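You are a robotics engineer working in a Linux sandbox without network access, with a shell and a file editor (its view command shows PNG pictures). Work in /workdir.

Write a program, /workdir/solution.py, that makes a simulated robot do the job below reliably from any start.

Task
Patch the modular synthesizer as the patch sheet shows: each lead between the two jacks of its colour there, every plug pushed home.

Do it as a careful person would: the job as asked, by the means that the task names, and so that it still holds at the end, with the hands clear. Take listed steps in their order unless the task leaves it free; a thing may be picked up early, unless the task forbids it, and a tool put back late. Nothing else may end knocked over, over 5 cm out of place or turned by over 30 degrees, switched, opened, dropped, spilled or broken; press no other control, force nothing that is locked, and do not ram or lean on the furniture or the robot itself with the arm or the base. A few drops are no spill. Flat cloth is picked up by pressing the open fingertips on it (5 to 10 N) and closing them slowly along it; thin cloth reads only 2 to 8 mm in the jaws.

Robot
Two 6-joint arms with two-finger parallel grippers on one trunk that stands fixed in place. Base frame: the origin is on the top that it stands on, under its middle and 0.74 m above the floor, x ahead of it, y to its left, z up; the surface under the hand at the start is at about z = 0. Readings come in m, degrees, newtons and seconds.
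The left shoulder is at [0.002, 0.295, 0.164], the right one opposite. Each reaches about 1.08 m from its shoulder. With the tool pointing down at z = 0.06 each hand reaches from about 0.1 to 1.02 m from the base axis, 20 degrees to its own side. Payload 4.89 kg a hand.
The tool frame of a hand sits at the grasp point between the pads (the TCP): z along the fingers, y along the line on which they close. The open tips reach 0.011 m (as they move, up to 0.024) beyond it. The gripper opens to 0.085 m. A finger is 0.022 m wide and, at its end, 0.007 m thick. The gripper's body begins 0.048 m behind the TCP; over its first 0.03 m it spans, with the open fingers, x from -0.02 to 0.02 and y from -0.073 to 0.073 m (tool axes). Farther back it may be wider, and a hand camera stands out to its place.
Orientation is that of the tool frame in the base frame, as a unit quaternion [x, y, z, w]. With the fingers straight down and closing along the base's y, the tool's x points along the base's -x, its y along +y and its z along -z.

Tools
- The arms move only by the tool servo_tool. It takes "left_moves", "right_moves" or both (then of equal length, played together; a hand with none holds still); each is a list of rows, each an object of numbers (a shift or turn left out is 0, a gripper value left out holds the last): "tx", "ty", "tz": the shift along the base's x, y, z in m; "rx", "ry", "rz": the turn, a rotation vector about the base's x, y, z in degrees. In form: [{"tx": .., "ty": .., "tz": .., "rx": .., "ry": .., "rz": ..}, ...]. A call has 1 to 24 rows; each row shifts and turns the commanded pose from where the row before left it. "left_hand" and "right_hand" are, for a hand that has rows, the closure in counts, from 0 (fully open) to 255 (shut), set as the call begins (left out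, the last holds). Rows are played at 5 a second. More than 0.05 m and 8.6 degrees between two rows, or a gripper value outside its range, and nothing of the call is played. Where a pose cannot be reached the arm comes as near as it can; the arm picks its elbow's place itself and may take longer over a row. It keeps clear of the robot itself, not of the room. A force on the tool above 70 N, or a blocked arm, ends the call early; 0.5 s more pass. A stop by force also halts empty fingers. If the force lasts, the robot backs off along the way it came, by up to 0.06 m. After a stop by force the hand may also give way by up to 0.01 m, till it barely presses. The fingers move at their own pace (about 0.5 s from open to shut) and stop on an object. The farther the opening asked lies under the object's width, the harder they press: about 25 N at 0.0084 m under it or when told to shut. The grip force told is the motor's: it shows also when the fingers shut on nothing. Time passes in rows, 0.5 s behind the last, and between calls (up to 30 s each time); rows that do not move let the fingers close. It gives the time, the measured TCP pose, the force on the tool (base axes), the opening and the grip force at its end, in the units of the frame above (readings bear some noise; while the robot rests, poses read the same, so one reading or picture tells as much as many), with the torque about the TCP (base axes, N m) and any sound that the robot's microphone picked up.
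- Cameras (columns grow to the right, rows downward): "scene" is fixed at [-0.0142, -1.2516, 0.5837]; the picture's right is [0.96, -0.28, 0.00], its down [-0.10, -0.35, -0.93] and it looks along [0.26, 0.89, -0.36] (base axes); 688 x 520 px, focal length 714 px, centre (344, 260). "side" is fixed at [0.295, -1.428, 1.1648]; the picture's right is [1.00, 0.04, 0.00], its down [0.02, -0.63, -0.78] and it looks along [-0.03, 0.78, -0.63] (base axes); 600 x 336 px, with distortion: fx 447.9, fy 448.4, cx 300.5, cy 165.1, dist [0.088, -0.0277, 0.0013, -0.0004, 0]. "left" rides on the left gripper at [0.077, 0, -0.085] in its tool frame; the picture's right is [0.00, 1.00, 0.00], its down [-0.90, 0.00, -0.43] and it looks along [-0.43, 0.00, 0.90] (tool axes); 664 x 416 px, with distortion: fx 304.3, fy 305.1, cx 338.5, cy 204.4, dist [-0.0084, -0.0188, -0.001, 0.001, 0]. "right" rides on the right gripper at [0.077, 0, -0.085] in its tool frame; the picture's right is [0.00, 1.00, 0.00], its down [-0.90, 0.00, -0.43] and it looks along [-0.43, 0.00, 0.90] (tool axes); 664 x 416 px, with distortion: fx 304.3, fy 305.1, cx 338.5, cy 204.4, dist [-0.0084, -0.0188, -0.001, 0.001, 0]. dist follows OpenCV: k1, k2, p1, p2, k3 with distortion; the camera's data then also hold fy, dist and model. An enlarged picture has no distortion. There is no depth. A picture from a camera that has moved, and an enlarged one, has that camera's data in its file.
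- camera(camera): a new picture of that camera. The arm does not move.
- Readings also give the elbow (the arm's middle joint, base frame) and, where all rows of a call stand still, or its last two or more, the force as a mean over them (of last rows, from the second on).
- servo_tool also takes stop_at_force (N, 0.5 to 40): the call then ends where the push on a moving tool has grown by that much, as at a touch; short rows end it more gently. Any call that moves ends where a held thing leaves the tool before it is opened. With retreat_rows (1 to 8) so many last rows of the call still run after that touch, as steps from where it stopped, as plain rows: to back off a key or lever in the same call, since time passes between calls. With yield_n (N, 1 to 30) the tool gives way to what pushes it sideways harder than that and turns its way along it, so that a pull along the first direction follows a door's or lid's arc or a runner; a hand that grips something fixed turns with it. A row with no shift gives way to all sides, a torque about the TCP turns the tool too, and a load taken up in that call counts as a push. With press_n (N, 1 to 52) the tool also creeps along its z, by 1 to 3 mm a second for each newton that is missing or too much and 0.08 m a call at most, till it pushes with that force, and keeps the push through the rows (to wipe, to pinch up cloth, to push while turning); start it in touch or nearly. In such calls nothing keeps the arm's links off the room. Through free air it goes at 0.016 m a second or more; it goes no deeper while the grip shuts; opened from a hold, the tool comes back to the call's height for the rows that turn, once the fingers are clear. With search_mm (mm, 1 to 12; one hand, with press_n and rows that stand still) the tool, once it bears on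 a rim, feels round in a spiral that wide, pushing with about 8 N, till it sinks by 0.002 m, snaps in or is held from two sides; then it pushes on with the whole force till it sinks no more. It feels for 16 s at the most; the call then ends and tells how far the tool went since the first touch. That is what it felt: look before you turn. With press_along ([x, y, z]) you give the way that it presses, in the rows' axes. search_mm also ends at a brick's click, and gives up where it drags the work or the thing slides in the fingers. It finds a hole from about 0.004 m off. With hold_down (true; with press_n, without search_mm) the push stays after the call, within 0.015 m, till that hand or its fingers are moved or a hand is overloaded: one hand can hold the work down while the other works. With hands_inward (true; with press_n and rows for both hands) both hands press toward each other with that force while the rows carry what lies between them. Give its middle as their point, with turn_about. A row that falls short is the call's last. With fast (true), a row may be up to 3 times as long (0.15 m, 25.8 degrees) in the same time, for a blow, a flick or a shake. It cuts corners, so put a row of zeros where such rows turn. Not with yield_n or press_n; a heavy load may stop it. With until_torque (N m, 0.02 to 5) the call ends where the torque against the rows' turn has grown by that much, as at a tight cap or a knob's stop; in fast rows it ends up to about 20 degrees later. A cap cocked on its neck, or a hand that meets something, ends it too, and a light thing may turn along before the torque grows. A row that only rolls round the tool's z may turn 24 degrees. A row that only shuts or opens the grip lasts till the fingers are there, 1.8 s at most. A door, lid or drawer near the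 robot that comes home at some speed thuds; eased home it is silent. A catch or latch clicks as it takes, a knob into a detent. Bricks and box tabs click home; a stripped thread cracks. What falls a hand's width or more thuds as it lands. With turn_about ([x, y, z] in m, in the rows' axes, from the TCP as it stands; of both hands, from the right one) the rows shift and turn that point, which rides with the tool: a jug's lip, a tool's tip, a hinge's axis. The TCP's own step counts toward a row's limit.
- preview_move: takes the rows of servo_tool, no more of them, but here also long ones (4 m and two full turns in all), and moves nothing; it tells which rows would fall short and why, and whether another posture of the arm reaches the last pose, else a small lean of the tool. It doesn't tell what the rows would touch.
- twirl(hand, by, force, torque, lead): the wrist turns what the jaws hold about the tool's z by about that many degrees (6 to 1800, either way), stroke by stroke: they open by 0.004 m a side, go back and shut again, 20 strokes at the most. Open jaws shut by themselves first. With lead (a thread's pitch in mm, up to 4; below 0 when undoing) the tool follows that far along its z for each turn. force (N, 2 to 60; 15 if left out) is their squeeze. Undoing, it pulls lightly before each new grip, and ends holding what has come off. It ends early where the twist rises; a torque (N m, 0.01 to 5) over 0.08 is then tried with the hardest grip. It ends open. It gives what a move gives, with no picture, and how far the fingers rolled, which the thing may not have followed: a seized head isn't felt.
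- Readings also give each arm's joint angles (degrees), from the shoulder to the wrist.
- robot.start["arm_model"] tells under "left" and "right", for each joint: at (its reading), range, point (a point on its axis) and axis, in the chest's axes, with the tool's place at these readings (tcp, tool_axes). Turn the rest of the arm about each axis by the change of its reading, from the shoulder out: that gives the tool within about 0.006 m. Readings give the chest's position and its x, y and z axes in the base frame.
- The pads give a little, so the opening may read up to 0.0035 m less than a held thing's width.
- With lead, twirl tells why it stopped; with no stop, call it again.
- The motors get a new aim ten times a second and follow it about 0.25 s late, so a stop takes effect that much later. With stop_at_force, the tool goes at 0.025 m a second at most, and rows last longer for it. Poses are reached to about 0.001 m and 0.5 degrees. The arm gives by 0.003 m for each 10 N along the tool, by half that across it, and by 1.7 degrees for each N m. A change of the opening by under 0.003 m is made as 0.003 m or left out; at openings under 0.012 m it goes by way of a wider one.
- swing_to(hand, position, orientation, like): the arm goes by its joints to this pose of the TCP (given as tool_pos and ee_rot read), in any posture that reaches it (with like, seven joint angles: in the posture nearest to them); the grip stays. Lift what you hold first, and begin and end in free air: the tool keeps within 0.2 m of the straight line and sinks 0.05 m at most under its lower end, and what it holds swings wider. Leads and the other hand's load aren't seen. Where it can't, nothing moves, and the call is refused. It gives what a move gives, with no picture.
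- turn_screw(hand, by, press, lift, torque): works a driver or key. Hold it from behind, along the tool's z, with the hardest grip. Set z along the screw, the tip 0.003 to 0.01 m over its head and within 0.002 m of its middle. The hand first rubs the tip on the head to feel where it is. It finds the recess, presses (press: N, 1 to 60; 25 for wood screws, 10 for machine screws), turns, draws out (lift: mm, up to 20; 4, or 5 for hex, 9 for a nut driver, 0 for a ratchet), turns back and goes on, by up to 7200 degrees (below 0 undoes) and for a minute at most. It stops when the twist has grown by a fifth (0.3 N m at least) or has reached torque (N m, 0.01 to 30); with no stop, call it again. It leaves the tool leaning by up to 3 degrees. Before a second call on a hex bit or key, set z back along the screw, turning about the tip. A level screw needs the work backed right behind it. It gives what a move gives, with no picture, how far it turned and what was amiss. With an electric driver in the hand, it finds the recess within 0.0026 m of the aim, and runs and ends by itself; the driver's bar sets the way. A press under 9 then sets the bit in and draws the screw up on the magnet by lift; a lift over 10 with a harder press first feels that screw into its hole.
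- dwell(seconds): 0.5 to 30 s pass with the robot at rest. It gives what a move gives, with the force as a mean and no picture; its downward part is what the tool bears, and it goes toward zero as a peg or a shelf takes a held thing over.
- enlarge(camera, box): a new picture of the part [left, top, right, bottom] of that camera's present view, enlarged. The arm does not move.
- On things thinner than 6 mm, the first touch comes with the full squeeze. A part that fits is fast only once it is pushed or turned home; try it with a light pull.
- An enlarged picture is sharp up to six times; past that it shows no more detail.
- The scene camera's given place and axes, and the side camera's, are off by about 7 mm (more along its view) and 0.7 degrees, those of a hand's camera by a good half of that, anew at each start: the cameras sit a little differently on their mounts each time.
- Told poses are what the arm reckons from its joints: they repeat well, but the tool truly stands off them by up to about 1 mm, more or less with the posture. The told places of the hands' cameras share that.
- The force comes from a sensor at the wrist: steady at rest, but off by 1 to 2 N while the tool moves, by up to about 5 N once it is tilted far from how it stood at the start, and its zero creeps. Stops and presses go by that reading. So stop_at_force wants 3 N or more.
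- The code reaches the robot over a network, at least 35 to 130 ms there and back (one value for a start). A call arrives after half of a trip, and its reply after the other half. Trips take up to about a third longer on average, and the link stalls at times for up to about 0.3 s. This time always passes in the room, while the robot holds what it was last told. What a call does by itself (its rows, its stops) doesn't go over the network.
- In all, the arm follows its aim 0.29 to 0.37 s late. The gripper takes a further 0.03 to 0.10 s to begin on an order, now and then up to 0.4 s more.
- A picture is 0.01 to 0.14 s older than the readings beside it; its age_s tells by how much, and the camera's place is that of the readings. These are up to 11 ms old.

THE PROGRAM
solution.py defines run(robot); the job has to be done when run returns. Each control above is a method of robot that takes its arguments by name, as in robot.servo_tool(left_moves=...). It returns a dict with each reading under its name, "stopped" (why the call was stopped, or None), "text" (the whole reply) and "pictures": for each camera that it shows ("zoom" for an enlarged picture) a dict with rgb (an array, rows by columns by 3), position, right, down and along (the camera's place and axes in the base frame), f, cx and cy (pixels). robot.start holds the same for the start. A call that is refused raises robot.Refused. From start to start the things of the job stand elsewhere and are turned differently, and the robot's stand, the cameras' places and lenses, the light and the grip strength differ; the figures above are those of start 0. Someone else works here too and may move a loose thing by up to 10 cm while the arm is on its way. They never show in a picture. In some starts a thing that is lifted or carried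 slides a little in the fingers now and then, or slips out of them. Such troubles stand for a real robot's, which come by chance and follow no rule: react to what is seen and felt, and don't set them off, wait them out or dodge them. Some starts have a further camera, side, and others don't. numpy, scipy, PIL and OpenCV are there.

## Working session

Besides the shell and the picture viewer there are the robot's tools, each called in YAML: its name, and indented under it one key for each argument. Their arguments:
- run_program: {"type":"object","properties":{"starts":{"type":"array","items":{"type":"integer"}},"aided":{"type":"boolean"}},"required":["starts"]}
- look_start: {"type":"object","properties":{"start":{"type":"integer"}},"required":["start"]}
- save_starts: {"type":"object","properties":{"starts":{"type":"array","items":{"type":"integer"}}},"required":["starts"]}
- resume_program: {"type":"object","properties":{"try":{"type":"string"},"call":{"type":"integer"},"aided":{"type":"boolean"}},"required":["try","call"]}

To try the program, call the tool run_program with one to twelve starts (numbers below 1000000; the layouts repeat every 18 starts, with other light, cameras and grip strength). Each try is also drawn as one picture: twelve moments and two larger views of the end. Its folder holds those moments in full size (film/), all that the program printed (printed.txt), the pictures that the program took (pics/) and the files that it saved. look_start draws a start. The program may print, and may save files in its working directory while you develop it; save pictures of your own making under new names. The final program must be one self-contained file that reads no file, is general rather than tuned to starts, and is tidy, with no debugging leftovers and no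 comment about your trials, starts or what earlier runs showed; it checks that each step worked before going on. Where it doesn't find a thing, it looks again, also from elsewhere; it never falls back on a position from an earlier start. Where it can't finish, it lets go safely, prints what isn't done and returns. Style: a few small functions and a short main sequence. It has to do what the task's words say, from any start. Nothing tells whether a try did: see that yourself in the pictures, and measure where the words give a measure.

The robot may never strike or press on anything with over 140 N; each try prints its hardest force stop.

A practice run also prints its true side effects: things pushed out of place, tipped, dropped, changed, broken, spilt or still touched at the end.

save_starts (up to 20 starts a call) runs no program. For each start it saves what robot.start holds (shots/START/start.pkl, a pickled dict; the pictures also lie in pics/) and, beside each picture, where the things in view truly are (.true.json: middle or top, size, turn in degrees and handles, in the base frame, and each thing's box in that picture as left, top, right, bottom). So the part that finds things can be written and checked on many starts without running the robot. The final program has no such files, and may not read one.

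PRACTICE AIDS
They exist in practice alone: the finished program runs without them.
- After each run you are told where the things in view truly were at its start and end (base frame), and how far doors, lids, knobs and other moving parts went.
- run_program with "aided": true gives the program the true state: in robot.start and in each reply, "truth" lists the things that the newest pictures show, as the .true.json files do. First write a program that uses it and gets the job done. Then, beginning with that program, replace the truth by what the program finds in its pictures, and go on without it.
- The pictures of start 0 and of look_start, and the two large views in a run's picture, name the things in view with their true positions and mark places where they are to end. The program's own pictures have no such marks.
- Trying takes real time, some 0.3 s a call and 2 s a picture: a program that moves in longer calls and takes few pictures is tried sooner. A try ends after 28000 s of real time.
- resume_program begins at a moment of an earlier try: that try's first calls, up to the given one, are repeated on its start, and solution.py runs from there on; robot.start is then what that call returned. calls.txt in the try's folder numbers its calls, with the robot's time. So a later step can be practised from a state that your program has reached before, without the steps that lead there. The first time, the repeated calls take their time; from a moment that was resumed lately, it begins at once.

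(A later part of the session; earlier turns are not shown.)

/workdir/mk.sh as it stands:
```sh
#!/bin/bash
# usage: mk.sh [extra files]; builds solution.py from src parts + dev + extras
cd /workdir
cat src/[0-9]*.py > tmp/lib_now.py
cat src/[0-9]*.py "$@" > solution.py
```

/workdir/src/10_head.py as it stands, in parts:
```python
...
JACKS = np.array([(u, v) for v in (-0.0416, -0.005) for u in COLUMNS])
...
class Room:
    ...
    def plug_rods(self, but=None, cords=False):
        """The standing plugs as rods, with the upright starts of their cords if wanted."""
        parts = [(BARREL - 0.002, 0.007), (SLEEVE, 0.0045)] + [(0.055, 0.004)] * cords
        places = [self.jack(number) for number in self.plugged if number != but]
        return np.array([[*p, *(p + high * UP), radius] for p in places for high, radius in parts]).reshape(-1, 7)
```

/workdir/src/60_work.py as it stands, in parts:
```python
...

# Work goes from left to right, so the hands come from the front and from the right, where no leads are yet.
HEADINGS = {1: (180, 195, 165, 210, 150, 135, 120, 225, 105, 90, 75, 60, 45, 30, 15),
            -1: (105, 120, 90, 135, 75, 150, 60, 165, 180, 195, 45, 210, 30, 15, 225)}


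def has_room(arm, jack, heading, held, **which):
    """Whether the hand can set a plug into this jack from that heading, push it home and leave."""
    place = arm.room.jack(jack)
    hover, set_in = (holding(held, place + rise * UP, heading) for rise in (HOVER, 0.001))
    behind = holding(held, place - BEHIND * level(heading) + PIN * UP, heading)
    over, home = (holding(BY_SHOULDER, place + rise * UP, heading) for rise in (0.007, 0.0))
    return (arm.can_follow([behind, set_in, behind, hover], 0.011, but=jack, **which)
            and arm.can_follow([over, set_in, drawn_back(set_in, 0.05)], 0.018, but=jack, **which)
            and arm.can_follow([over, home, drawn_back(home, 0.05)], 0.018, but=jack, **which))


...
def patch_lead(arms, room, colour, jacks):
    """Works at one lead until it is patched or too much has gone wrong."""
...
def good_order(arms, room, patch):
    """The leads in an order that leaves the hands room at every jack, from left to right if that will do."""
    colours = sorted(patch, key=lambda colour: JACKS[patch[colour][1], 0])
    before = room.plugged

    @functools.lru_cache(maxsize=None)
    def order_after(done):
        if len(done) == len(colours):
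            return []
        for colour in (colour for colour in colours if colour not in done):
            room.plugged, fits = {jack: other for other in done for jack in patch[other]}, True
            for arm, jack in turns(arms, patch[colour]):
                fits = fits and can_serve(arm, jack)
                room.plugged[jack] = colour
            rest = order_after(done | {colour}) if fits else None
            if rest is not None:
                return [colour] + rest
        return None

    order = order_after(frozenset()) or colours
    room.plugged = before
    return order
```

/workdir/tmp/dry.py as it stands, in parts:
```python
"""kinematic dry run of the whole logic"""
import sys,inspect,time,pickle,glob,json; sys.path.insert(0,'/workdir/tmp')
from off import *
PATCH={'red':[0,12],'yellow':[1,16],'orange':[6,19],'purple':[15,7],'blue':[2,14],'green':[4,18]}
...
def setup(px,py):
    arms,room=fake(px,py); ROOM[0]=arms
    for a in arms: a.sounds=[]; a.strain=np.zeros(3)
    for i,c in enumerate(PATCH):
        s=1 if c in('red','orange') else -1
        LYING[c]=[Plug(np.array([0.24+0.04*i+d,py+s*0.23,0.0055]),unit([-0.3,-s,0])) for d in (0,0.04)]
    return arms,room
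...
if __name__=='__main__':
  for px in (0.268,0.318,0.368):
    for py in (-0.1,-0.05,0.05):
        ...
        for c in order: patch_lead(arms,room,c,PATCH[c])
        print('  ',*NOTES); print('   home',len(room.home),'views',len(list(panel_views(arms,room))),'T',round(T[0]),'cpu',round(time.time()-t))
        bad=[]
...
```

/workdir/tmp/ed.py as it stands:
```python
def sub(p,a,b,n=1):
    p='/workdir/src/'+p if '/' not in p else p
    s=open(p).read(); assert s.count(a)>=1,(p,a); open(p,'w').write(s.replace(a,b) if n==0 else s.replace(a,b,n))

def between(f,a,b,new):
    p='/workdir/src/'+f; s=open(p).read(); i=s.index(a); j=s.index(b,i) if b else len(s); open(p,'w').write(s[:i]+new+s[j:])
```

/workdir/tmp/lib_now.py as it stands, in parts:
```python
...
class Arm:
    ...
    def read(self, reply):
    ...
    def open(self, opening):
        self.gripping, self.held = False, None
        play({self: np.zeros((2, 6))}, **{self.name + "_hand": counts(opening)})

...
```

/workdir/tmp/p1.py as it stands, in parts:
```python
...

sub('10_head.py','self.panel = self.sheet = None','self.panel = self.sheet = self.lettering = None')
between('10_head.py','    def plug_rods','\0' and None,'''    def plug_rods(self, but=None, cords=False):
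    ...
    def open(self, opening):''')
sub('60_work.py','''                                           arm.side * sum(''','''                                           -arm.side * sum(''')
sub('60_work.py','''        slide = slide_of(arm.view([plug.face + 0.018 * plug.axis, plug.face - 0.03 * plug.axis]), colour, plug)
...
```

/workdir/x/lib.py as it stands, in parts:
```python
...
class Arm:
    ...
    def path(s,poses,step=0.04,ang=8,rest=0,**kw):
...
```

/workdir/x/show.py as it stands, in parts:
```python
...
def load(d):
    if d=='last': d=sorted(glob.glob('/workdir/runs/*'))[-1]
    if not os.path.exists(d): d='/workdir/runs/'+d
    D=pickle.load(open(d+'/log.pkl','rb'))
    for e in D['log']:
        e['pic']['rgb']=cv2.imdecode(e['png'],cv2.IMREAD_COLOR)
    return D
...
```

```bash
cd /workdir && python - <<'E'
import sys; sys.path.insert(0,'/workdir/tmp')
from ed import *
sub('10_head.py','[(0.055, 0.004)] * cords','[(0.046, 0.004)] * cords')
between('60_work.py','# Work goes from left','def has_room','''# Work goes from right to left, so the hands come from the left and from the back, where no leads are yet.
HEADINGS = {1: (75, 60, 90, 45, 105, 120, 135, 30, 150, 165, 180, 195, 15, 210, 225),
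            -1: (30, 15, 45, 60, 75, 90, 105, 120, 135, 150, 165, 180, 195, 210, 225)}
ORDER = [lambda jacks: -JACKS[jacks[0], 0]]


''')
sub('60_work.py','key=lambda colour: JACKS[patch[colour][1], 0])','key=lambda colour: ORDER[0](patch[colour]))')
E
cat > x/varA.py <<'E'
def variant_a():
    HEADINGS[1] = (180, 195, 165, 210, 150, 135, 120, 225, 105, 90, 75, 60, 45, 30, 15)
    HEADINGS[-1] = (105, 120, 90, 135, 75, 150, 60, 165, 180, 195, 45, 210, 30, 15, 225)
    ORDER[0] = lambda jacks: JACKS[jacks[1], 0]
E
./mk.sh; (timeout 570 python tmp/dry.py > tmp/dC.txt &) ; cat > tmp/dryA.py <<'E'
import sys; sys.path.insert(0,'/workdir/tmp')
from dry import *
exec(open('/workdir/x/varA.py').read()); variant_a()
for px,py in ((0.368,-0.05),(0.368,0.05),(0.368,-0.1),(0.318,0.05),(0.318,-0.05)):
    NOTES.clear(); arms,room=setup(px,py); order=good_order(arms,room,PATCH); print(px,py,order)
    for c in order: patch_lead(arms,room,c,PATCH[c])
    print('  ',*NOTES[::2],len(room.home),flush=True)
E
python tmp/dryA.py; sleep 150; cat tmp/dC.txt
```

```text
0.368 -0.05 ['red', 'blue', 'yellow', 'purple', 'green', 'orange']
   0@180 12@105 2@180 14@105 1@180 16@105 7@105 15@180 4@180 18@105 6@180 19@105 12
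0.368 0.05 ['red', 'blue', 'yellow', 'purple', 'green', 'orange']
   0@195 12@105 2@180 14@105 1@180 16@105 7@105 15@180 4@180 18@105 6@180 19@105 12
0.368 -0.1 ['red', 'blue', 'yellow', 'purple', 'green', 'orange']
   0@180 12@105 2@180 14@105 1@180 16@105 7@90 15@180 4@180 18@105 6@180 19@105 12
0.318 0.05 ['red', 'yellow', 'blue', 'purple', 'green', 'orange']
   0@90 12@105 1@195 16@105 2@180 14@105 7@105 15@180 4@180 18@105 6@180 19@105 12
0.318 -0.05 ['red', 'blue', 'yellow', 'purple', 'green', 'orange']
   0@180 12@105 2@180 14@105 1@180 16@105 7@90 15@180 4@180 18@90 6@180 19@90 12
0.268 -0.1 ['orange', 'purple', 'blue', 'green', 'yellow', 'red'] 1
Trouble: the blue plug did not go into jack 14.
Trouble: the blue plug did not go into jack 14.
Trouble: the blue plug did not go into jack 14.
Trouble: the blue plug did not go into jack 14.
Trouble: the green plug did not go into jack 18.
Trouble: the green plug did not go into jack 18.
Trouble: the green plug did not go into jack 18.
Trouble: the green plug did not go into jack 18.
   6@75 0.09^0.35 19@30 0.09^0.35 7@15 0.09^0.35 15@75 0.09^0.35 2@75 0.09^0.35 2@75 0.09^0.35 2@75 0.09^0.35 2@75 0.09^0.35 4@75 0.09^0.35 4@75 0.09^0.35 4@75 0.09^0.35 4@75 0.09^0.35 1@75 0.00^0.35 16@15 0.09^0.35 0@75 0.03^0.30 12@30 0.09^0.35
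   home 10 views 4 T 1395 cpu 26
   unreachable [(1, 'no hand has room at th')]
0.268 -0.05 ['orange', 'purple', 'blue', 'green', 'yellow', 'red'] 1
Trouble: the green plug did not go into jack 18.
Trouble: the green plug did not go into jack 18.
Trouble: the green plug did not go into jack 18.
Trouble: the green plug did not go into jack 18.
   6@75 0.09^0.35 19@30 0.09^0.35 7@15 0.09^0.35 15@75 0.09^0.35 2@75 0.09^0.35 14@180 0.09^0.35 4@75 0.09^0.35 4@75 0.09^0.35 4@75 0.09^0.35 4@75 0.09^0.35 1@75 0.09^0.35 16@15 0.09^0.35 0@75 0.09^0.35 12@15 0.09^0.35
   home 11 views 4 T 1184 cpu 20
   unreachable [(15, 'no hand has room at th')]
0.268 0.05 ['orange', 'purple', 'blue', 'green', 'yellow', 'red'] 1
   6@75 0.09^0.35 19@30 0.09^0.35 7@15 0.09^0.35 15@75 0.09^0.35 2@75 0.09^0.35 14@180 0.09^0.35 4@75 0.09^0.35 18@225 0.09^0.35 1@75 0.09^0.35 16@15 0.09^0.35 0@60 0.09^0.35 12@15 0.09^0.35
   home 12 views 4 T 968 cpu 16
   unreachable [(15, 'no hand has room at th'), (1, 'no hand has room at th')]
0.318 -0.1 ['orange', 'purple', 'blue', 'green', 'yellow', 'red'] 1
Trouble: the blue plug did not go into jack 14.
Trouble: the blue plug did not go into jack 14.
Trouble: the blue plug did not go into jack 14.
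Trouble: the blue plug did not go into jack 14.
Trouble: the green plug did not go into jack 18.
Trouble: the green plug did not go into jack 18.
Trouble: the green plug did not go into jack 18.
Trouble: the green plug did not go into jack 18.
   6@75 0.09^0.35 19@30 0.09^0.35 7@15 0.09^0.35 15@75 0.09^0.35 2@75 0.09^0.35 2@75 0.09^0.35 2@75 0.09^0.35 2@75 0.09^0.35 4@75 0.09^0.35 4@75 0.09^0.35 4@75 0.09^0.35 4@75 0.09^0.35 1@75 0.09^0.35 16@15 0.09^0.35 0@75 0.09^0.35 12@30 0.09^0.35
   home 10 views 4 T 1400 cpu 28
   unreachable []
0.318 -0.05 ['orange', 'purple', 'blue', 'green', 'yellow', 'red'] 1
Trouble: the green plug did not go into jack 18.
Trouble: the green plug did not go into jack 18.
Trouble: the green plug did not go into jack 18.
Trouble: the green plug did not go into jack 18.
   6@75 0.09^0.35 19@30 0.09^0.35 7@15 0.09^0.35 15@75 0.09^0.35 2@75 0.09^0.35 14@180 0.09^0.35 4@75 0.09^0.35 4@75 0.09^0.35 4@75 0.09^0.35 4@75 0.09^0.35 1@75 0.09^0.35 16@15 0.09^0.35 0@75 0.09^0.35 12@15 0.09^0.35
   home 11 views 4 T 1180 cpu 22
   unreachable [(15, 'no hand has room at th')]
0.318 0.05 ['orange', 'purple', 'blue', 'green', 'yellow', 'red'] 1
   6@75 0.09^0.35 19@30 0.09^0.35 7@15 0.09^0.35 15@75 0.09^0.35 2@75 0.09^0.35 14@180 0.09^0.35 4@75 0.09^0.35 18@225 0.09^0.35 1@75 0.09^0.35 16@15 0.09^0.35 0@75 0.09^0.35 12@15 0.09^0.35
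   home 12 views 4 T 957 cpu 17
   unreachable [(15, 'no hand has room at th')]
0.368 -0.1 ['orange', 'purple', 'blue', 'green', 'yellow', 'red'] 1
Trouble: the green plug did not go into jack 18.
Trouble: the green plug did not go into jack 18.
Trouble: the green plug did not go into jack 18.
Trouble: the green plug did not go into jack 18.
   6@75 0.09^0.35 19@30 0.09^0.35 7@15 0.09^0.35 15@75 0.09^0.35 2@75 0.09^0.35 14@180 0.09^0.35 4@75 0.09^0.35 4@75 0.09^0.35 4@75 0.09^0.35 4@75 0.09^0.35 1@75 0.09^0.35 16@15 0.09^0.35 0@75 0.09^0.35 12@15 0.09^0.35
   home 11 views 4 T 1172 cpu 22
   unreachable [(15, 'no hand has room at th')]
0.368 -0.05 ['orange', 'purple', 'blue', 'green', 'yellow', 'red'] 1
   6@75 0.09^0.35 19@30 0.09^0.35 7@15 0.09^0.35 15@75 0.09^0.35 2@75 0.09^0.35 14@180 0.09^0.35 4@75 0.09^0.35 18@210 0.09^0.35 1@75 0.09^0.35 16@15 0.09^0.35 0@75 0.09^0.35 12@15 0.09^0.35
   home 12 views 4 T 932 cpu 18
   unreachable [(15, 'no hand has room at th')]
0.368 0.05 ['orange', 'purple', 'blue', 'green', 'yellow', 'red'] 1
   6@75 0.09^0.35 19@30 0.09^0.35 7@15 0.09^0.35 15@75 0.09^0.35 2@75 0.09^0.35 14@180 0.09^0.35 4@75 0.09^0.35 18@225 0.09^0.35 1@75 0.09^0.35 16@15 0.09^0.35 0@75 0.09^0.35 12@15 0.09^0.35
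   home 12 views 4 T 948 cpu 18
   unreachable [(15, 'no hand has room at th')]
```

```bash
cd /workdir && python - <<'E'
import sys; sys.path.insert(0,'/workdir/tmp')
from ed import *
between('60_work.py','# Work goes from right','def has_room','''# Work goes from left to right, so the hands come from the front and from the right, where no leads are yet.
HEADINGS = {1: (180, 195, 165, 150, 210, 135, 120, 105, 90, 75, 60, 45, 30, 15),
            -1: (105, 120, 90, 135, 75, 150, 60, 165, 180, 195, 45, 210, 30, 15)}


''')
sub('60_work.py','key=lambda colour: ORDER[0](patch[colour]))','key=lambda colour: JACKS[patch[colour][1], 0])')
sub('/workdir/tmp/dry.py',"print('  ',*NOTES)","print('  ',*NOTES[::2],[n for n in NOTES[1::2] if n!='0.09^0.35'])")
sub('/workdir/tmp/dry.py',"for px in (0.268,0.318,0.368):","for px in map(float,sys.argv[1:]):")
E
./mk.sh; (timeout 570 python tmp/dry.py 0.268 > tmp/d1.txt &) ; timeout 570 python tmp/dry.py 0.318 0.368; cat tmp/d1.txt; python - <<'E'
import json,glob
for s in range(18):
    f=glob.glob(f'/workdir/shots/{s}/pics/*scene*.true.json')[0]
    T=json.load(open(f)); T=T if isinstance(T,list) else list(T.values())[0]
    print(s,[(t['name'],t.get('centre') or t.get('top')) for t in T if 'plug' not in t['name']][:2])
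E
```

```text
0.318 -0.1 ['red', 'blue', 'yellow', 'purple', 'green', 'orange'] 0
Trouble: the hands have no room at jack 1.
Trouble: the hands have no room at jack 1.
Trouble: the hands have no room at jack 1.
Trouble: the hands have no room at jack 1.
   0@105 12@105 2@180 14@105 7@90 15@180 4@180 18@90 6@180 19@90 ['0.03^0.35']
   home 10 views 4 T 914 cpu 33
   unreachable [(0, 'the left arm finds no ')]
0.318 -0.05 ['red', 'blue', 'yellow', 'purple', 'green', 'orange'] 0
   0@180 12@105 2@180 14@105 1@180 16@105 7@90 15@180 4@180 18@90 6@180 19@90 ['0.06^0.35']
   home 12 views 4 T 976 cpu 16
   unreachable [(15, 'no hand has room at th')]
0.318 0.05 ['red', 'yellow', 'blue', 'purple', 'green', 'orange'] 2
   0@90 12@105 1@195 16@105 2@180 14@105 7@105 15@180 4@180 18@105 6@180 19@105 []
   home 12 views 4 T 963 cpu 19
   unreachable [(15, 'no hand has room at th')]
0.368 -0.1 ['red', 'blue', 'yellow', 'purple', 'green', 'orange'] 0
   0@180 12@105 2@180 14@105 1@180 16@105 7@90 15@180 4@180 18@105 6@180 19@105 []
   home 12 views 4 T 960 cpu 16
   unreachable [(15, 'no hand has room at th')]
0.368 -0.05 ['red', 'blue', 'yellow', 'purple', 'green', 'orange'] 0
   0@180 12@105 2@180 14@105 1@180 16@105 7@105 15@180 4@180 18@105 6@180 19@105 []
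   home 12 views 4 T 958 cpu 16
   unreachable [(15, 'no hand has room at th')]
0.368 0.05 ['red', 'blue', 'yellow', 'purple', 'green', 'orange'] 0
   0@195 12@105 2@180 14@105 1@180 16@105 7@105 15@180 4@180 18@105 6@180 19@105 []
   home 12 views 4 T 964 cpu 17
   unreachable [(15, 'no hand has room at th')]
0.268 -0.1 ['purple', 'blue', 'yellow', 'red', 'green', 'orange'] 12
Trouble: the blue plug did not go into jack 14.
Trouble: the left arm finds no free way.
Trouble: the left arm finds no free way.
Trouble: the left arm finds no free way.
   7@60 15@165 2@150 1@90 16@60 0@75 12@90 4@120 18@75 6@120 19@75 ['0.00^0.35', '0.03^0.30', '0.03^0.30', '0.06^0.35']
   home 11 views 4 T 919 cpu 37
   unreachable [(1, 'no hand has room at th')]
0.268 -0.05 ['red', 'blue', 'yellow', 'purple', 'green', 'orange'] 0
Trouble: the hands have no room at jack 1.
Trouble: the hands have no room at jack 1.
Trouble: the hands have no room at jack 1.
Trouble: the hands have no room at jack 1.
   0@75 12@105 2@165 14@105 7@75 15@180 4@210 18@75 6@120 19@75 []
   home 10 views 4 T 935 cpu 28
   unreachable [(0, 'the left arm finds no ')]
0.268 0.05 ['red', 'yellow', 'blue', 'purple', 'green', 'orange'] 2
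Trouble: the hands have no room at jack 1.
Trouble: the hands have no room at jack 1.
Trouble: the hands have no room at jack 1.
Trouble: the hands have no room at jack 1.
   0@60 12@105 2@180 14@105 7@90 15@180 4@180 18@90 6@165 19@90 []
   home 10 views 4 T 945 cpu 36
   unreachable []Traceback (most recent call last):
  File "<stdin>", line 5, in <module>
TypeError: 'float' object is not iterable
```

```bash
cd /workdir && wc -l src/*.py
```

```text
  328 src/10_head.py
  220 src/20_view.py
  149 src/30_plugs.py
  245 src/40_arm.py
   82 src/50_survey.py
  547 src/60_work.py
   18 src/70_run.py
  152 src/dev.py
 1741 total
```

```bash
cd /workdir && cat src/10_head.py src/40_arm.py
```

```text
"""Patch the modular synthesizer as its patch sheet shows.

The hand cameras find the panel, are calibrated on its jacks, and read the sheet.
Each lead is lifted by one plug, so that the other hangs pin down and can be taken so in
mid-air. When both hands hold a plug that way, each sets its plug in and pushes it home.
"""
import collections
import functools
import itertools

import cv2
import numpy as np
from scipy.optimize import least_squares
from scipy.spatial.transform import Rotation

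X, Y, UP = np.eye(3)

# The panel, from its middle: u to the right, v to the back. Jacks 0-9 are the front row.
PANEL_HEIGHT = 0.048
PANEL_HALF = np.array([0.162, 0.066])
COLUMNS = (np.arange(10) - 4.5) * 0.03
JACKS = np.array([(u, v) for v in (-0.0416, -0.005) for u in COLUMNS])
KNOBS = np.array([(u, 0.0375) for u in COLUMNS])
RING, FINE = 0.0052, 0.0002

# The sheet: its lean, the scale of its drawing and the height of the drawing's middle.
SHEET_LEAN, SHEET_SCALE, SHEET_HEIGHT = np.radians(30), 1.31, 0.1635

# A plug, along its axis from the front face of its barrel.
PIN, BARREL, SLEEVE, RADIUS = 0.014, 0.026, 0.036, 0.0055
Plug = collections.namedtuple("Plug", "face axis")

# Hues as log(red / green) and log(green / blue), with the panel's print taken for grey.
HUES = {"red": (0.92, 0.03), "yellow": (0.19, 1.07), "orange": (0.61, 0.69),
        "purple": (0.42, -0.69), "blue": (-0.37, -0.56), "green": (-0.65, 0.43)}
DULL_HUES = [(0.0, 0.0), (0.13, 0.18), (0.32, 0.38), (0.38, 0.1), (-0.15, -0.15)]

# The hand, in the tool frame.
PAD_TIP, PAD_HALF = 0.0238, 0.011
SLANT = np.array([np.sin(np.radians(35)), 0.0, np.cos(np.radians(35))])
BY_BARREL = Plug(np.array([0.0045, 0.0, 0.0337]), SLANT)
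BY_SHOULDER = Plug(np.array([PAD_HALF, 0.0, PAD_TIP]) + BARREL * SLANT, SLANT)
EYE = np.array([0.077, 0.0, -0.085])
SIGHT = np.array([-0.204, 0.0, 0.979])
JOINT_RANGE = np.array([[-150, 150], [-60, 100], [10, 160], [-60, 267], [20, 160], [-171, 171]])
PARKED = np.array([-12.0, -30.0, 95.0, 65.0, 90.0, 0.0])


class Trouble(Exception):
    """A step did not work."""


# ---------------------------------------------------------------- geometry

def unit(v):
    v = np.asarray(v, float)
    return v / np.maximum(np.linalg.norm(v, axis=-1, keepdims=True), 1e-12)


def cross(a, b):
    return np.array([a[1] * b[2] - a[2] * b[1], a[2] * b[0] - a[0] * b[2], a[0] * b[1] - a[1] * b[0]])


def length(v):
    return float(np.linalg.norm(v))


def angle(a, b):
    return float(np.degrees(np.arccos(np.clip(unit(a) @ unit(b), -1, 1))))


def level(radians):
    return np.array([np.cos(radians), np.sin(radians), 0.0])


def turn(axis, degrees):
    return Rotation.from_rotvec(unit(axis) * np.radians(degrees)).as_matrix()


def frame(z, y):
    """Axes, as columns, with the given z and with y as near to the given one as can be."""
    z = unit(z)
    y = unit(y - z * (z @ y))
    return np.column_stack([cross(y, z), y, z])


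def change(start, end):
    """The shift and the turn, in degrees, from one pose to another."""
    return np.r_[end[0] - start[0], Rotation.from_matrix(end[1] @ start[1].T).as_rotvec(degrees=True)]


def span(start, end):
    """Distance and angle from one pose to another."""
    row = change(start, end)
    return length(row[:3]), length(row[3:])


def part_way(start, end, share):
    row = change(start, end) * share
    return start[0] + row[:3], Rotation.from_rotvec(row[3:], degrees=True).as_matrix() @ start[1]


def shifted(pose, by):
    return pose[0] + by, pose[1]


def drawn_back(pose, by):
    return shifted(pose, -by * pose[1][:, 2])


def in_room(pose, plug):
    return Plug(pose[0] + pose[1] @ plug.face, pose[1] @ plug.axis)


def in_hand(pose, plug):
    return Plug((plug.face - pose[0]) @ pose[1], plug.axis @ pose[1])


def holding(held, face, heading, axis=-UP):
    """The tool pose that has a held plug's face at a place, with the hand off to that heading from it."""
    axes = frame(axis, cross(axis, level(heading))) @ frame(held.axis, Y).T
    return face - axes @ held.face, axes


def lattice(low, high, step):
    return np.stack(np.meshgrid(*(np.arange(a, b + 1e-9, step) for a, b in zip(low, high))), -1).reshape(-1, 3)


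def corners(points):
    return np.array(list(itertools.product(*zip(points.min(0), points.max(0)))))


def rod_gaps(points, rods):
    """Distances from points (rows) to the surfaces of rods (columns), each two ends and a radius."""
    start, along = rods[:, :3], rods[:, 3:6] - rods[:, :3]
    offset = points[:, None] - start
    share = np.clip((offset * along).sum(2) / np.maximum((along * along).sum(1), 1e-12), 0, 1)
    return np.linalg.norm(offset - share[..., None] * along, axis=2) - rods[:, 6]


class Plane:
    """A rectangle's middle with its right and up directions."""

    def __init__(self, middle, right, up):
        self.middle, self.right, self.up = np.asarray(middle, float), right, up

    def at(self, uv):
        uv = np.asarray(uv, float)
        return self.middle + uv[..., :1] * self.right + uv[..., 1:2] * self.up

    def grid(self, width, height, step):
        u, v = (np.arange(-round(size / step / 2), round(size / step / 2) + 1) * step
                for size in (width, height))
        return self.at(np.stack(np.meshgrid(u, v), -1))

    def moved(self, middle):
        return Plane(middle, self.right, self.up)


def panel_plane(middle, heading):
    return Plane(middle, level(heading - np.pi / 2), level(heading))


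def sheet_plane(middle, heading):
    up = UP * np.cos(SHEET_LEAN) + level(heading) * np.sin(SHEET_LEAN)
    return Plane(middle, SHEET_SCALE * level(heading - np.pi / 2), SHEET_SCALE * up)


# ---------------------------------------------------------------- the arms' shape

def forward(side, joints):
    """The tool's pose and the arm's links as rods; side is 1 for the left arm, -1 for the right."""
    pan, lift, bend, nod, tip, roll = np.radians(joints)
    ahead = level(-side * pan)
    inward = -side * cross(UP, ahead)
    shoulder = np.array([0.06, 0.42 * side, 0.164])
    elbow = shoulder + 0.425 * (ahead * np.sin(lift) + UP * np.cos(lift))
    wrist = elbow + 0.392 * (ahead * np.sin(lift + bend) + UP * np.cos(lift + bend))
    pitch = lift + bend - nod
    link = ahead * np.cos(pitch) - UP * np.sin(pitch)
    z = -(UP * np.cos(pitch) + ahead * np.sin(pitch)) * np.sin(tip) + inward * np.cos(tip)
    x = -link * np.cos(roll) + cross(z, link) * np.sin(side * roll)
    hub = wrist + 0.134 * inward + 0.1 * link
    rods = np.array([[*a, *b, r] for a, b, r in (
        (shoulder - 0.164 * UP, shoulder, 0.075),
        (shoulder, shoulder + 0.145 * inward, 0.068),
        (shoulder + 0.138 * inward, elbow + 0.138 * inward, 0.056),
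        (elbow + 0.145 * inward, elbow, 0.066),
        (elbow, wrist, 0.045),
        (wrist - 0.015 * inward, wrist + 0.134 * inward, 0.046),
        (hub - 0.125 * link, hub, 0.046),
        (hub - 0.025 * z, hub + 0.115 * z, 0.043))])
    return (hub + 0.242 * z, np.column_stack([x, cross(z, x), z])), rods


def inverse(side, pose):
    """The joints for a tool pose with the elbow up, or None."""
    place, axes = pose
    z = axes[:, 2]
    hub = place - 0.242 * z - [0.06, 0.42 * side, 0.164]
    radius = np.hypot(hub[0], hub[1])
    if radius < 0.17:
        return None
    heading = np.arctan2(hub[1], hub[0]) + side * np.arcsin(0.134 / radius)
    ahead = level(heading)
    pitch = (np.arctan2(-z @ ahead, -z[2]) + np.pi) % (2 * np.pi) - np.pi
    link = ahead * np.cos(pitch) - UP * np.sin(pitch)
    out, high = (hub - 0.1 * link) @ ahead, hub[2] - 0.1 * link[2]
    cosine = (out ** 2 + high ** 2 - 0.425 ** 2 - 0.392 ** 2) / (2 * 0.425 * 0.392)
    if abs(cosine) > 1:
        return None
    bend = np.arccos(cosine)
    lift = np.arctan2(out, high) - np.arctan2(0.392 * np.sin(bend), 0.425 + 0.392 * cosine)
    tip = np.arccos(np.clip(-side * z @ cross(UP, ahead), -1, 1))
    roll = side * np.arctan2(axes[:, 0] @ cross(z, link), -axes[:, 0] @ link)
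    joints = np.degrees([-side * heading, lift, bend, lift + bend - pitch, tip, roll])
    return joints if np.all((JOINT_RANGE[:, 0] < joints) & (joints < JOINT_RANGE[:, 1])) else None


@functools.lru_cache(maxsize=None)
def finger_points(opening):
    """Points on the two fingertips, in the tool frame."""
    across = np.linspace(-PAD_HALF, PAD_HALF, 5)
    layers = ((0.0, PAD_TIP), (0.0075, PAD_TIP), (0.0135, 0.018))
    return np.array([(x, side * (opening / 2 + y), z) for y, end in layers for x in across
                     for z in np.linspace(-0.012, end, 7) for side in (-1, 1)])


@functools.lru_cache(maxsize=None)
def hand_balls(opening):
    """Balls that hold the hand behind its fingertips, camera included, in the tool frame."""
    half = opening / 2
    balls = [(0.082, 0, -0.101, 0.023), (0.052, 0, -0.118, 0.012), (0, 0, -0.125, 0.043)]
    for side in (-1, 1):
        balls += [(0, side * (half + 0.011), -0.022, 0.017), (0, side * (half + 0.025), -0.030, 0.017),
                  (0, side * (half + 0.008), -0.045, 0.020), (0, side * (half + 0.037), -0.048, 0.018),
                  (0, side * (half + 0.048), -0.067, 0.018), (0, side * 0.02, -0.080, 0.029)]
        balls += [(-0.046, side * 0.008, z, 0.013) for z in (-0.095, -0.115)]
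    return np.array(balls)


def link_balls(rods):
    share = np.linspace(0, 1, 7)[:, None, None]
    centres = rods[:, :3] * (1 - share) + rods[:, 3:6] * share
    return np.column_stack([centres.reshape(-1, 3), np.tile(rods[:, 6], 7)])


# ---------------------------------------------------------------- the room

def solid(*faces):
    """A convex body from its faces, each an outward normal and a point."""
    return np.array([[*unit(normal), unit(normal) @ np.asarray(point, float)] for normal, point in faces])


def block(plane, low, high, top):
    """The upright block over a rectangle of a level plane."""
    return solid((-plane.right, plane.at(low)), (-plane.up, plane.at(low)),
                 (plane.right, plane.at(high)), (plane.up, plane.at(high)), (UP, top * UP))


def solid_gap(points, radii, solids):
    return min(((points @ body[:, :3].T - body[:, 3]).max(1) - radii).min() for body in solids)


class Room:
    """What the arms have to keep clear of, and what has been plugged in so far."""

    MAST = np.array([[0, 0, 0, 0, 0, 0.07, 0.05], [-0.08, 0, 0.09, 0.03, 0, 0.09, 0.035],
                     [0, 0, 0.1, -0.2, 0, 0.8, 0.025]])

    def __init__(self):
        self.panel = self.sheet = self.lettering = None
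        self.plugged, self.home, self.desk_views = {}, set(), []
        self.build()

    def jack(self, number):
        return self.panel.at(JACKS[number])

    def build(self):
        """hard stops everything, clutter all but the fingertips; cords may lie within soft."""
        self.hard = [solid((UP, -0.001 * UP)), solid((X, -0.36 * X))]
        self.clutter = [solid((UP, 0.008 * UP))]
        self.soft = [solid((UP, 0.03 * UP))]
        self.rods = self.MAST
        panel = self.panel
        if panel is None:
            self.soft += [solid((UP, 0.27 * UP)), solid((-Y, 0.57 * Y))]
            return
        top = panel.middle[2]
        self.hard += [block(panel, -PANEL_HALF + (0, 0.002), PANEL_HALF - (0, 0.002), top - 0.001),
                      solid((-panel.up, panel.at((0, 0.34)))), solid((panel.right, panel.at((-0.68, 0)))),
                      block(panel, (0.6, -0.1), (2, 1), 0.3)]
        self.hard += [block(panel, (u - 0.007, -0.068), (u + 0.007, 0.068), top + 0.005)
                      for u in (-0.156, 0.156)]
        self.clutter.append(block(panel, (0.4, -0.12), (2, 1), 0.024))
        ahead, high = (0.1, 0.105) if self.plugged else (0.04, 0.06)
        self.soft.append(block(panel, -PANEL_HALF - (0, ahead), PANEL_HALF + (0, ahead - 0.04), top + high))
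        self.hard.append(self.sheet_stand())
        knobs = [[*p, *(p + 0.011 * UP), 0.012] for p in panel.at(KNOBS)]
        self.rods = np.vstack([self.MAST, knobs])

    def sheet_stand(self):
        sheet = self.sheet
        if sheet is None:
            return block(self.panel, (-0.45, 0.09), (0.45, 1), 0.28)
        front = unit(cross(sheet.right, sheet.up))
        return solid((front, sheet.middle + 0.008 * front), (UP, 0.275 * UP),
                     (sheet.right, sheet.at((0.166, 0))), (-sheet.right, sheet.at((-0.166, 0))))

    def hides(self, eye, places):
        """Which of the places lie behind the sheet from there."""
        sheet = self.sheet
        front = cross(sheet.right, sheet.up)
        share = (sheet.middle - eye) @ front / ((places - eye) @ front)
        uv = (eye + share[:, None] * (places - eye) - sheet.middle) @ np.transpose([sheet.right, sheet.up])
        return np.all(np.abs(uv / SHEET_SCALE ** 2 + (0, 0.028)) < (0.163, 0.116), axis=1) & (share > 0)

    def note(self, jack, colour):
        """Notes the plug that stands in a jack; None for no plug."""
        self.home.discard(jack)
        self.plugged = {number: plug for number, plug in {**self.plugged, jack: colour}.items() if plug}
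        self.build()

    def plug_rods(self, but=None, cords=False):
        """The standing plugs as rods, with the upright starts of their cords if wanted."""
        parts = [(BARREL - 0.002, 0.007), (SLEEVE, 0.0045)] + [(0.046, 0.004)] * cords
        places = [self.jack(number) for number in self.plugged if number != but]
        return np.array([[*p, *(p + high * UP), radius] for p in places for high, radius in parts]).reshape(-1, 7)


# ---------------------------------------------------------------- an arm

def counts(opening):
    return int(round(np.clip(253 - opening * 2850, 0, 255))) if opening > 0 else 255


def arm_rods(side, joints, opening):
    """An arm with its hand as rods."""
    (place, axes), rods = forward(side, joints)
    hand = hand_balls(opening)
    centres = place + hand[:, :3] @ axes.T
    fingers = [*(place - 0.02 * axes[:, 2]), *(place + 0.02 * axes[:, 2]), opening / 2 + 0.014]
    return np.vstack([rods, np.column_stack([centres, centres, hand[:, 3]]), fingers])


def play(rows, **options):
    """One call with rows for one arm or both; returns why it was stopped, or None."""
    for arm, moves in rows.items():
        options[arm.name + "_moves"] = [dict(zip(("tx", "ty", "tz", "rx", "ry", "rz"), map(float, row)))
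                                        for row in moves]
    try:
        reply = arm.robot.servo_tool(**options)
    except arm.robot.Refused as refusal:
        raise Trouble(f"a move was refused ({refusal})")
    for each in (arm, arm.other):
        each.read(reply)
    arm.sounds += [line for line in reply["text"].splitlines() if line.startswith("heard")]
    return reply["stopped"]


def glide(paths, pace=1.0, **options):
    """Takes each arm through its poses, all together and with a soft start and stop."""
    paths = {arm: [arm.pose, *poses] for arm, poses in paths.items()}
    legs = np.max([[length(np.divide(span(a, b), (0.048, 8.4))) for a, b in zip(poses, poses[1:])]
                   for poses in paths.values()], 0)
    marks = np.r_[0, np.cumsum(legs * 1.6 / pace + 1e-6)]
    calls = int(marks[-1] / 23) + 1
    for call in range(calls):
        eased = (1 - np.cos(np.linspace(0, np.pi, int(marks[-1] / calls) + 3))) / 2
        stages = np.interp((call + eased) / calls * marks[-1], marks, np.arange(len(marks))).clip(0, len(legs) - 1e-9)
        rows = {}
        for arm, poses in paths.items():
            way = [part_way(poses[int(stage)], poses[int(stage) + 1], stage % 1) for stage in stages]
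            rows[arm] = [change(a, b) for a, b in zip(way, way[1:])]
        stopped = play(rows, **options)
        if stopped:
            raise Trouble(f"a move was stopped ({stopped})")
    for arm, poses in paths.items():
        distance, degrees = span(arm.pose, poses[-1])
        if distance > 0.01 or degrees > 3:
            raise Trouble(f"the {arm.name} arm fell short")


class Arm:
    """One arm with its hand and camera; held is the pose in the hand of a plug that is fit to be set in."""

    def __init__(self, robot, side, room):
        self.robot, self.side, self.room = robot, side, room
        self.name = "left" if side > 0 else "right"
        self.mount, self.white = np.zeros(6), np.zeros(2)
        self.other = self.held = self.tip = None
        self.gripping, self.sounds, self.strain = False, [], np.zeros(3)
        self.read(robot.start)

    def read(self, reply):
        self.pose = (np.array(reply[self.name + "_tool_pos"]),
                     Rotation.from_quat(reply[self.name + "_ee_rot"]).as_matrix())
        self.joints = np.delete(reply[self.name + "_joint angles"], 2)
        self.opening = reply[self.name + "_grip_width"]
        self.force = np.array(reply[self.name + "_ft_force"])
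        self.rods = arm_rods(self.side, self.joints, round(self.opening, 2))
        if not self.holds:
            self.gripping, self.held = False, None

    @property
    def holds(self):
        return self.gripping and self.opening > 0.002

    def heard(self, sound):
        """Whether there was such a sound while this arm moved, since it was last asked."""
        count = len(self.sounds)
        self.sounds = [line for line in self.sounds if sound not in line]
        return len(self.sounds) < count

    # --- what is free

    def gap(self, joints, opening, travelling=False, other=None, **plugs):
        """The least room, beyond the margins, between the arm in this posture and anything else."""
        room = self.room
        (place, axes), rods = forward(self.side, joints)
        tips = place + finger_points(opening) @ axes.T
        hand = hand_balls(opening)
        hand = np.column_stack([place + hand[:, :3] @ axes.T, hand[:, 3]])
        links = link_balls(rods[3:]) + (0, 0, 0, 0.012)
        balls = np.vstack([hand, links])
        solids = room.hard + (room.soft if travelling else [])
        fixed = np.vstack([room.rods, room.plug_rods(**plugs)])
        robot = np.vstack([self.other.rods if other is None else other, room.MAST, rods[:2]])
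        return min(solid_gap(tips, 0, solids), solid_gap(balls[:, :3], balls[:, 3], solids + room.clutter),
                   rod_gaps(tips, fixed).min(), rod_gaps(tips[::7], robot).min() - 0.02,
                   (rod_gaps(hand[:, :3], fixed).min(1) - hand[:, 3]).min(),
                   (rod_gaps(balls[:, :3], robot).min(1) - balls[:, 3]).min() - 0.015,
                   (rod_gaps(hand[:, :3], rods[2:5]).min(1) - hand[:, 3]).min() - 0.01,
                   (rod_gaps(links[:, :3], rods[2:3]).min(1) - links[:, 3]).reshape(7, -1)[:, 3:].min())

    def posture(self, pose, opening, travelling=False, **which):
        """The joints for a pose that is in reach and free, or None."""
        joints = inverse(self.side, pose)
        margin = 0.008 if travelling else 0.0
        return joints if joints is not None and self.gap(joints, opening, travelling, **which) > margin else None

    def can_follow(self, poses, opening, **which):
        """Whether the arm gets from each of the poses to the next in a straight line."""
        last = inverse(self.side, poses[0])
        for start, end in zip(poses, poses[1:]):
            for share in np.linspace(0, 1, int(length(np.divide(span(start, end), (0.012, 6)))) + 2)[1:]:
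                joints = self.posture(part_way(start, end, share), opening, **which)
                if joints is None or last is None or np.abs(joints - last).max() > 40:
                    return False
                last = joints
        return True

    def route(self, goal, opening):
        """Postures that lead through free air to the goal, or None."""
        def steps(a, b):
            return np.linspace(a, b, int(np.abs(b - a).max() / 3) + 2)[1:]

        def free(a, b):
            least = min(0.005, self.gap(a, opening, True) - 0.003)
            return all(self.gap(joints, opening, True) > least for joints in steps(a, b))

        def raised(joints, by):
            higher = inverse(self.side, shifted(forward(self.side, joints)[0], by * UP))
            return joints if higher is None else higher

        start = self.joints
        random = np.random.default_rng(0)
        ways = [[]] + [[raised(start, by), raised(goal, by)] for by in (0.05, 0.12, 0.2)]
        ways += [[raised(start, 0.05), via, raised(goal, 0.05)] for via in
                 np.clip(random.normal((start + goal + PARKED) / 3, 22, (80, 6)), *JOINT_RANGE.T)]
        for way in ways:
            legs = list(zip([start] + way, way + [goal]))
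            if all(free(a, b) for a, b in legs):
                return [joints for a, b in legs for joints in steps(a, b)]
        return None

    # --- moving

    def go(self, *poses, pace=0.5):
        for pose in poses:
            glide({self: [pose]}, pace)

    def creep(self, pose, force):
        """Goes slowly toward a pose; returns whether that force stopped it."""
        count = min(int(span(self.pose, pose)[0] / 0.0012) + 1, 24)
        return bool(play({self: [change(self.pose, pose) / count] * count}, stop_at_force=force))

    def bear(self, shift):
        """Aims that much farther against what is in the way; the arm's own give turns this into force."""
        aim, count = self.pose[0] + self.strain + shift, int(length(shift) / 0.0015) + 1
        stopped = play({self: [np.r_[shift / count, 0, 0, 0]] * count + [np.zeros(6)]})
        self.strain = np.zeros(3) if stopped else aim - self.pose[0]

    def ease(self):
        self.bear(-self.strain)
        self.strain = np.zeros(3)

    def open(self, opening):
        self.gripping, self.held = False, None
        play({self: np.zeros((2, 6))}, **{self.name + "_hand": counts(opening)})

    def grip(self):
        self.open(0.0)
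        self.gripping = True

    def travel(self, goal, opening=0.0):
        """Goes by the joints through free air to a posture; an empty hand gets that opening there."""
        if goal is None:
            raise Trouble(f"the {self.name} arm has no free posture")
        if np.abs(goal - self.joints).max() > 0.5:
            way = self.route(goal, round(self.opening, 2))
            if way is None:
                raise Trouble(f"the {self.name} arm finds no free way")
            glide({self: [forward(self.side, joints)[0] for joints in way]}, 0.7 if self.holds else 1.0)
        if not self.holds and abs(self.opening - opening) > 0.004:
            self.open(opening)

    def park(self):
        self.travel(PARKED)

    def lift(self, height):
        """Goes straight up, as near to that height as the arm can."""
        for rise in np.arange(height - self.pose[0][2], 0.005, -0.02):
            if self.can_follow([shifted(self.pose, min(rise, 0.04) * UP), shifted(self.pose, rise * UP)], 0.012):
                return self.go(shifted(self.pose, rise * UP), pace=0.7)

    def leave(self):
        """Draws the open hand back and rises with its fingers down, so that any cord slides off them; then parks."""
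        if self.pose[0][2] < 0.28:
            if self.opening < 0.015:
                self.open(0.018)
            back, upright = drawn_back(self.pose, 0.05), frame(-UP, self.pose[1][:, 1])
            ways = ([back, (np.r_[drawn_back(back, by)[0][:2], high], upright)]
                    for high in (0.35, 0.3) for by in (0.1, 0.05, 0.0, -0.05, -0.1))
            glide({self: next((way for way in ways if self.can_follow(way, 0.018)), [back])}, 0.4)
            self.lift(0.3)
        self.park()

    # --- looking

    def viewpoint(self, eye, target, heading=None):
        """The nearest free posture that sets the camera at eye with the target clear of the fingers."""
        postures = []
        for towards in [heading] if heading is not None else np.radians(np.arange(0, 360, 30)):
            axes = frame(target - eye, level(towards + np.pi / 2)) @ frame(SIGHT, Y).T
            postures.append(self.posture((eye - axes @ EYE, axes), 0.0, travelling=True))
        postures = [joints for joints in postures if joints is not None]
        return min(postures, key=lambda joints: np.abs(joints - self.joints).max(), default=None)

    def view(self, around=None):
        """A new picture, enlarged on the given points if there are any."""
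        if around is None:
            return View(self.robot.camera(camera=self.name)["pictures"][self.name], self.mount, self.white)
        place, axes = self.pose
        whole = self.robot.start["pictures"][self.name]
        size = np.array(whole["rgb"].shape[1::-1])
        along = axes @ unit([-0.43, 0, 0.9026])
        here = View({**whole, "position": place + axes @ EYE, "right": axes[:, 1],
                     "down": cross(along, axes[:, 1]), "along": along}, self.mount, self.white)
        pixels = here.project(np.reshape(around, (-1, 3))).clip(0, size)
        half = size * np.clip((np.ptp(pixels, axis=0) / size).max(), 1 / 6, 1) / 2
        middle = np.clip((pixels.min(0) + pixels.max(0)) / 2, half, size - half)
        box = [int(round(edge)) for edge in np.r_[middle - half, middle + half]]
        return View(self.robot.enlarge(camera=self.name, box=box)["pictures"]["zoom"], self.mount, self.white)

    def look(self, eye, target, around=None, heading=None):
        """A picture of the target from eye, with the other arm parked; None if the camera cannot get there."""
        self.other.park()
        joints = self.viewpoint(np.asarray(eye, float), np.asarray(target, float), heading)
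        if joints is None:
            return None
        self.travel(joints)
        return self.view(around)
```

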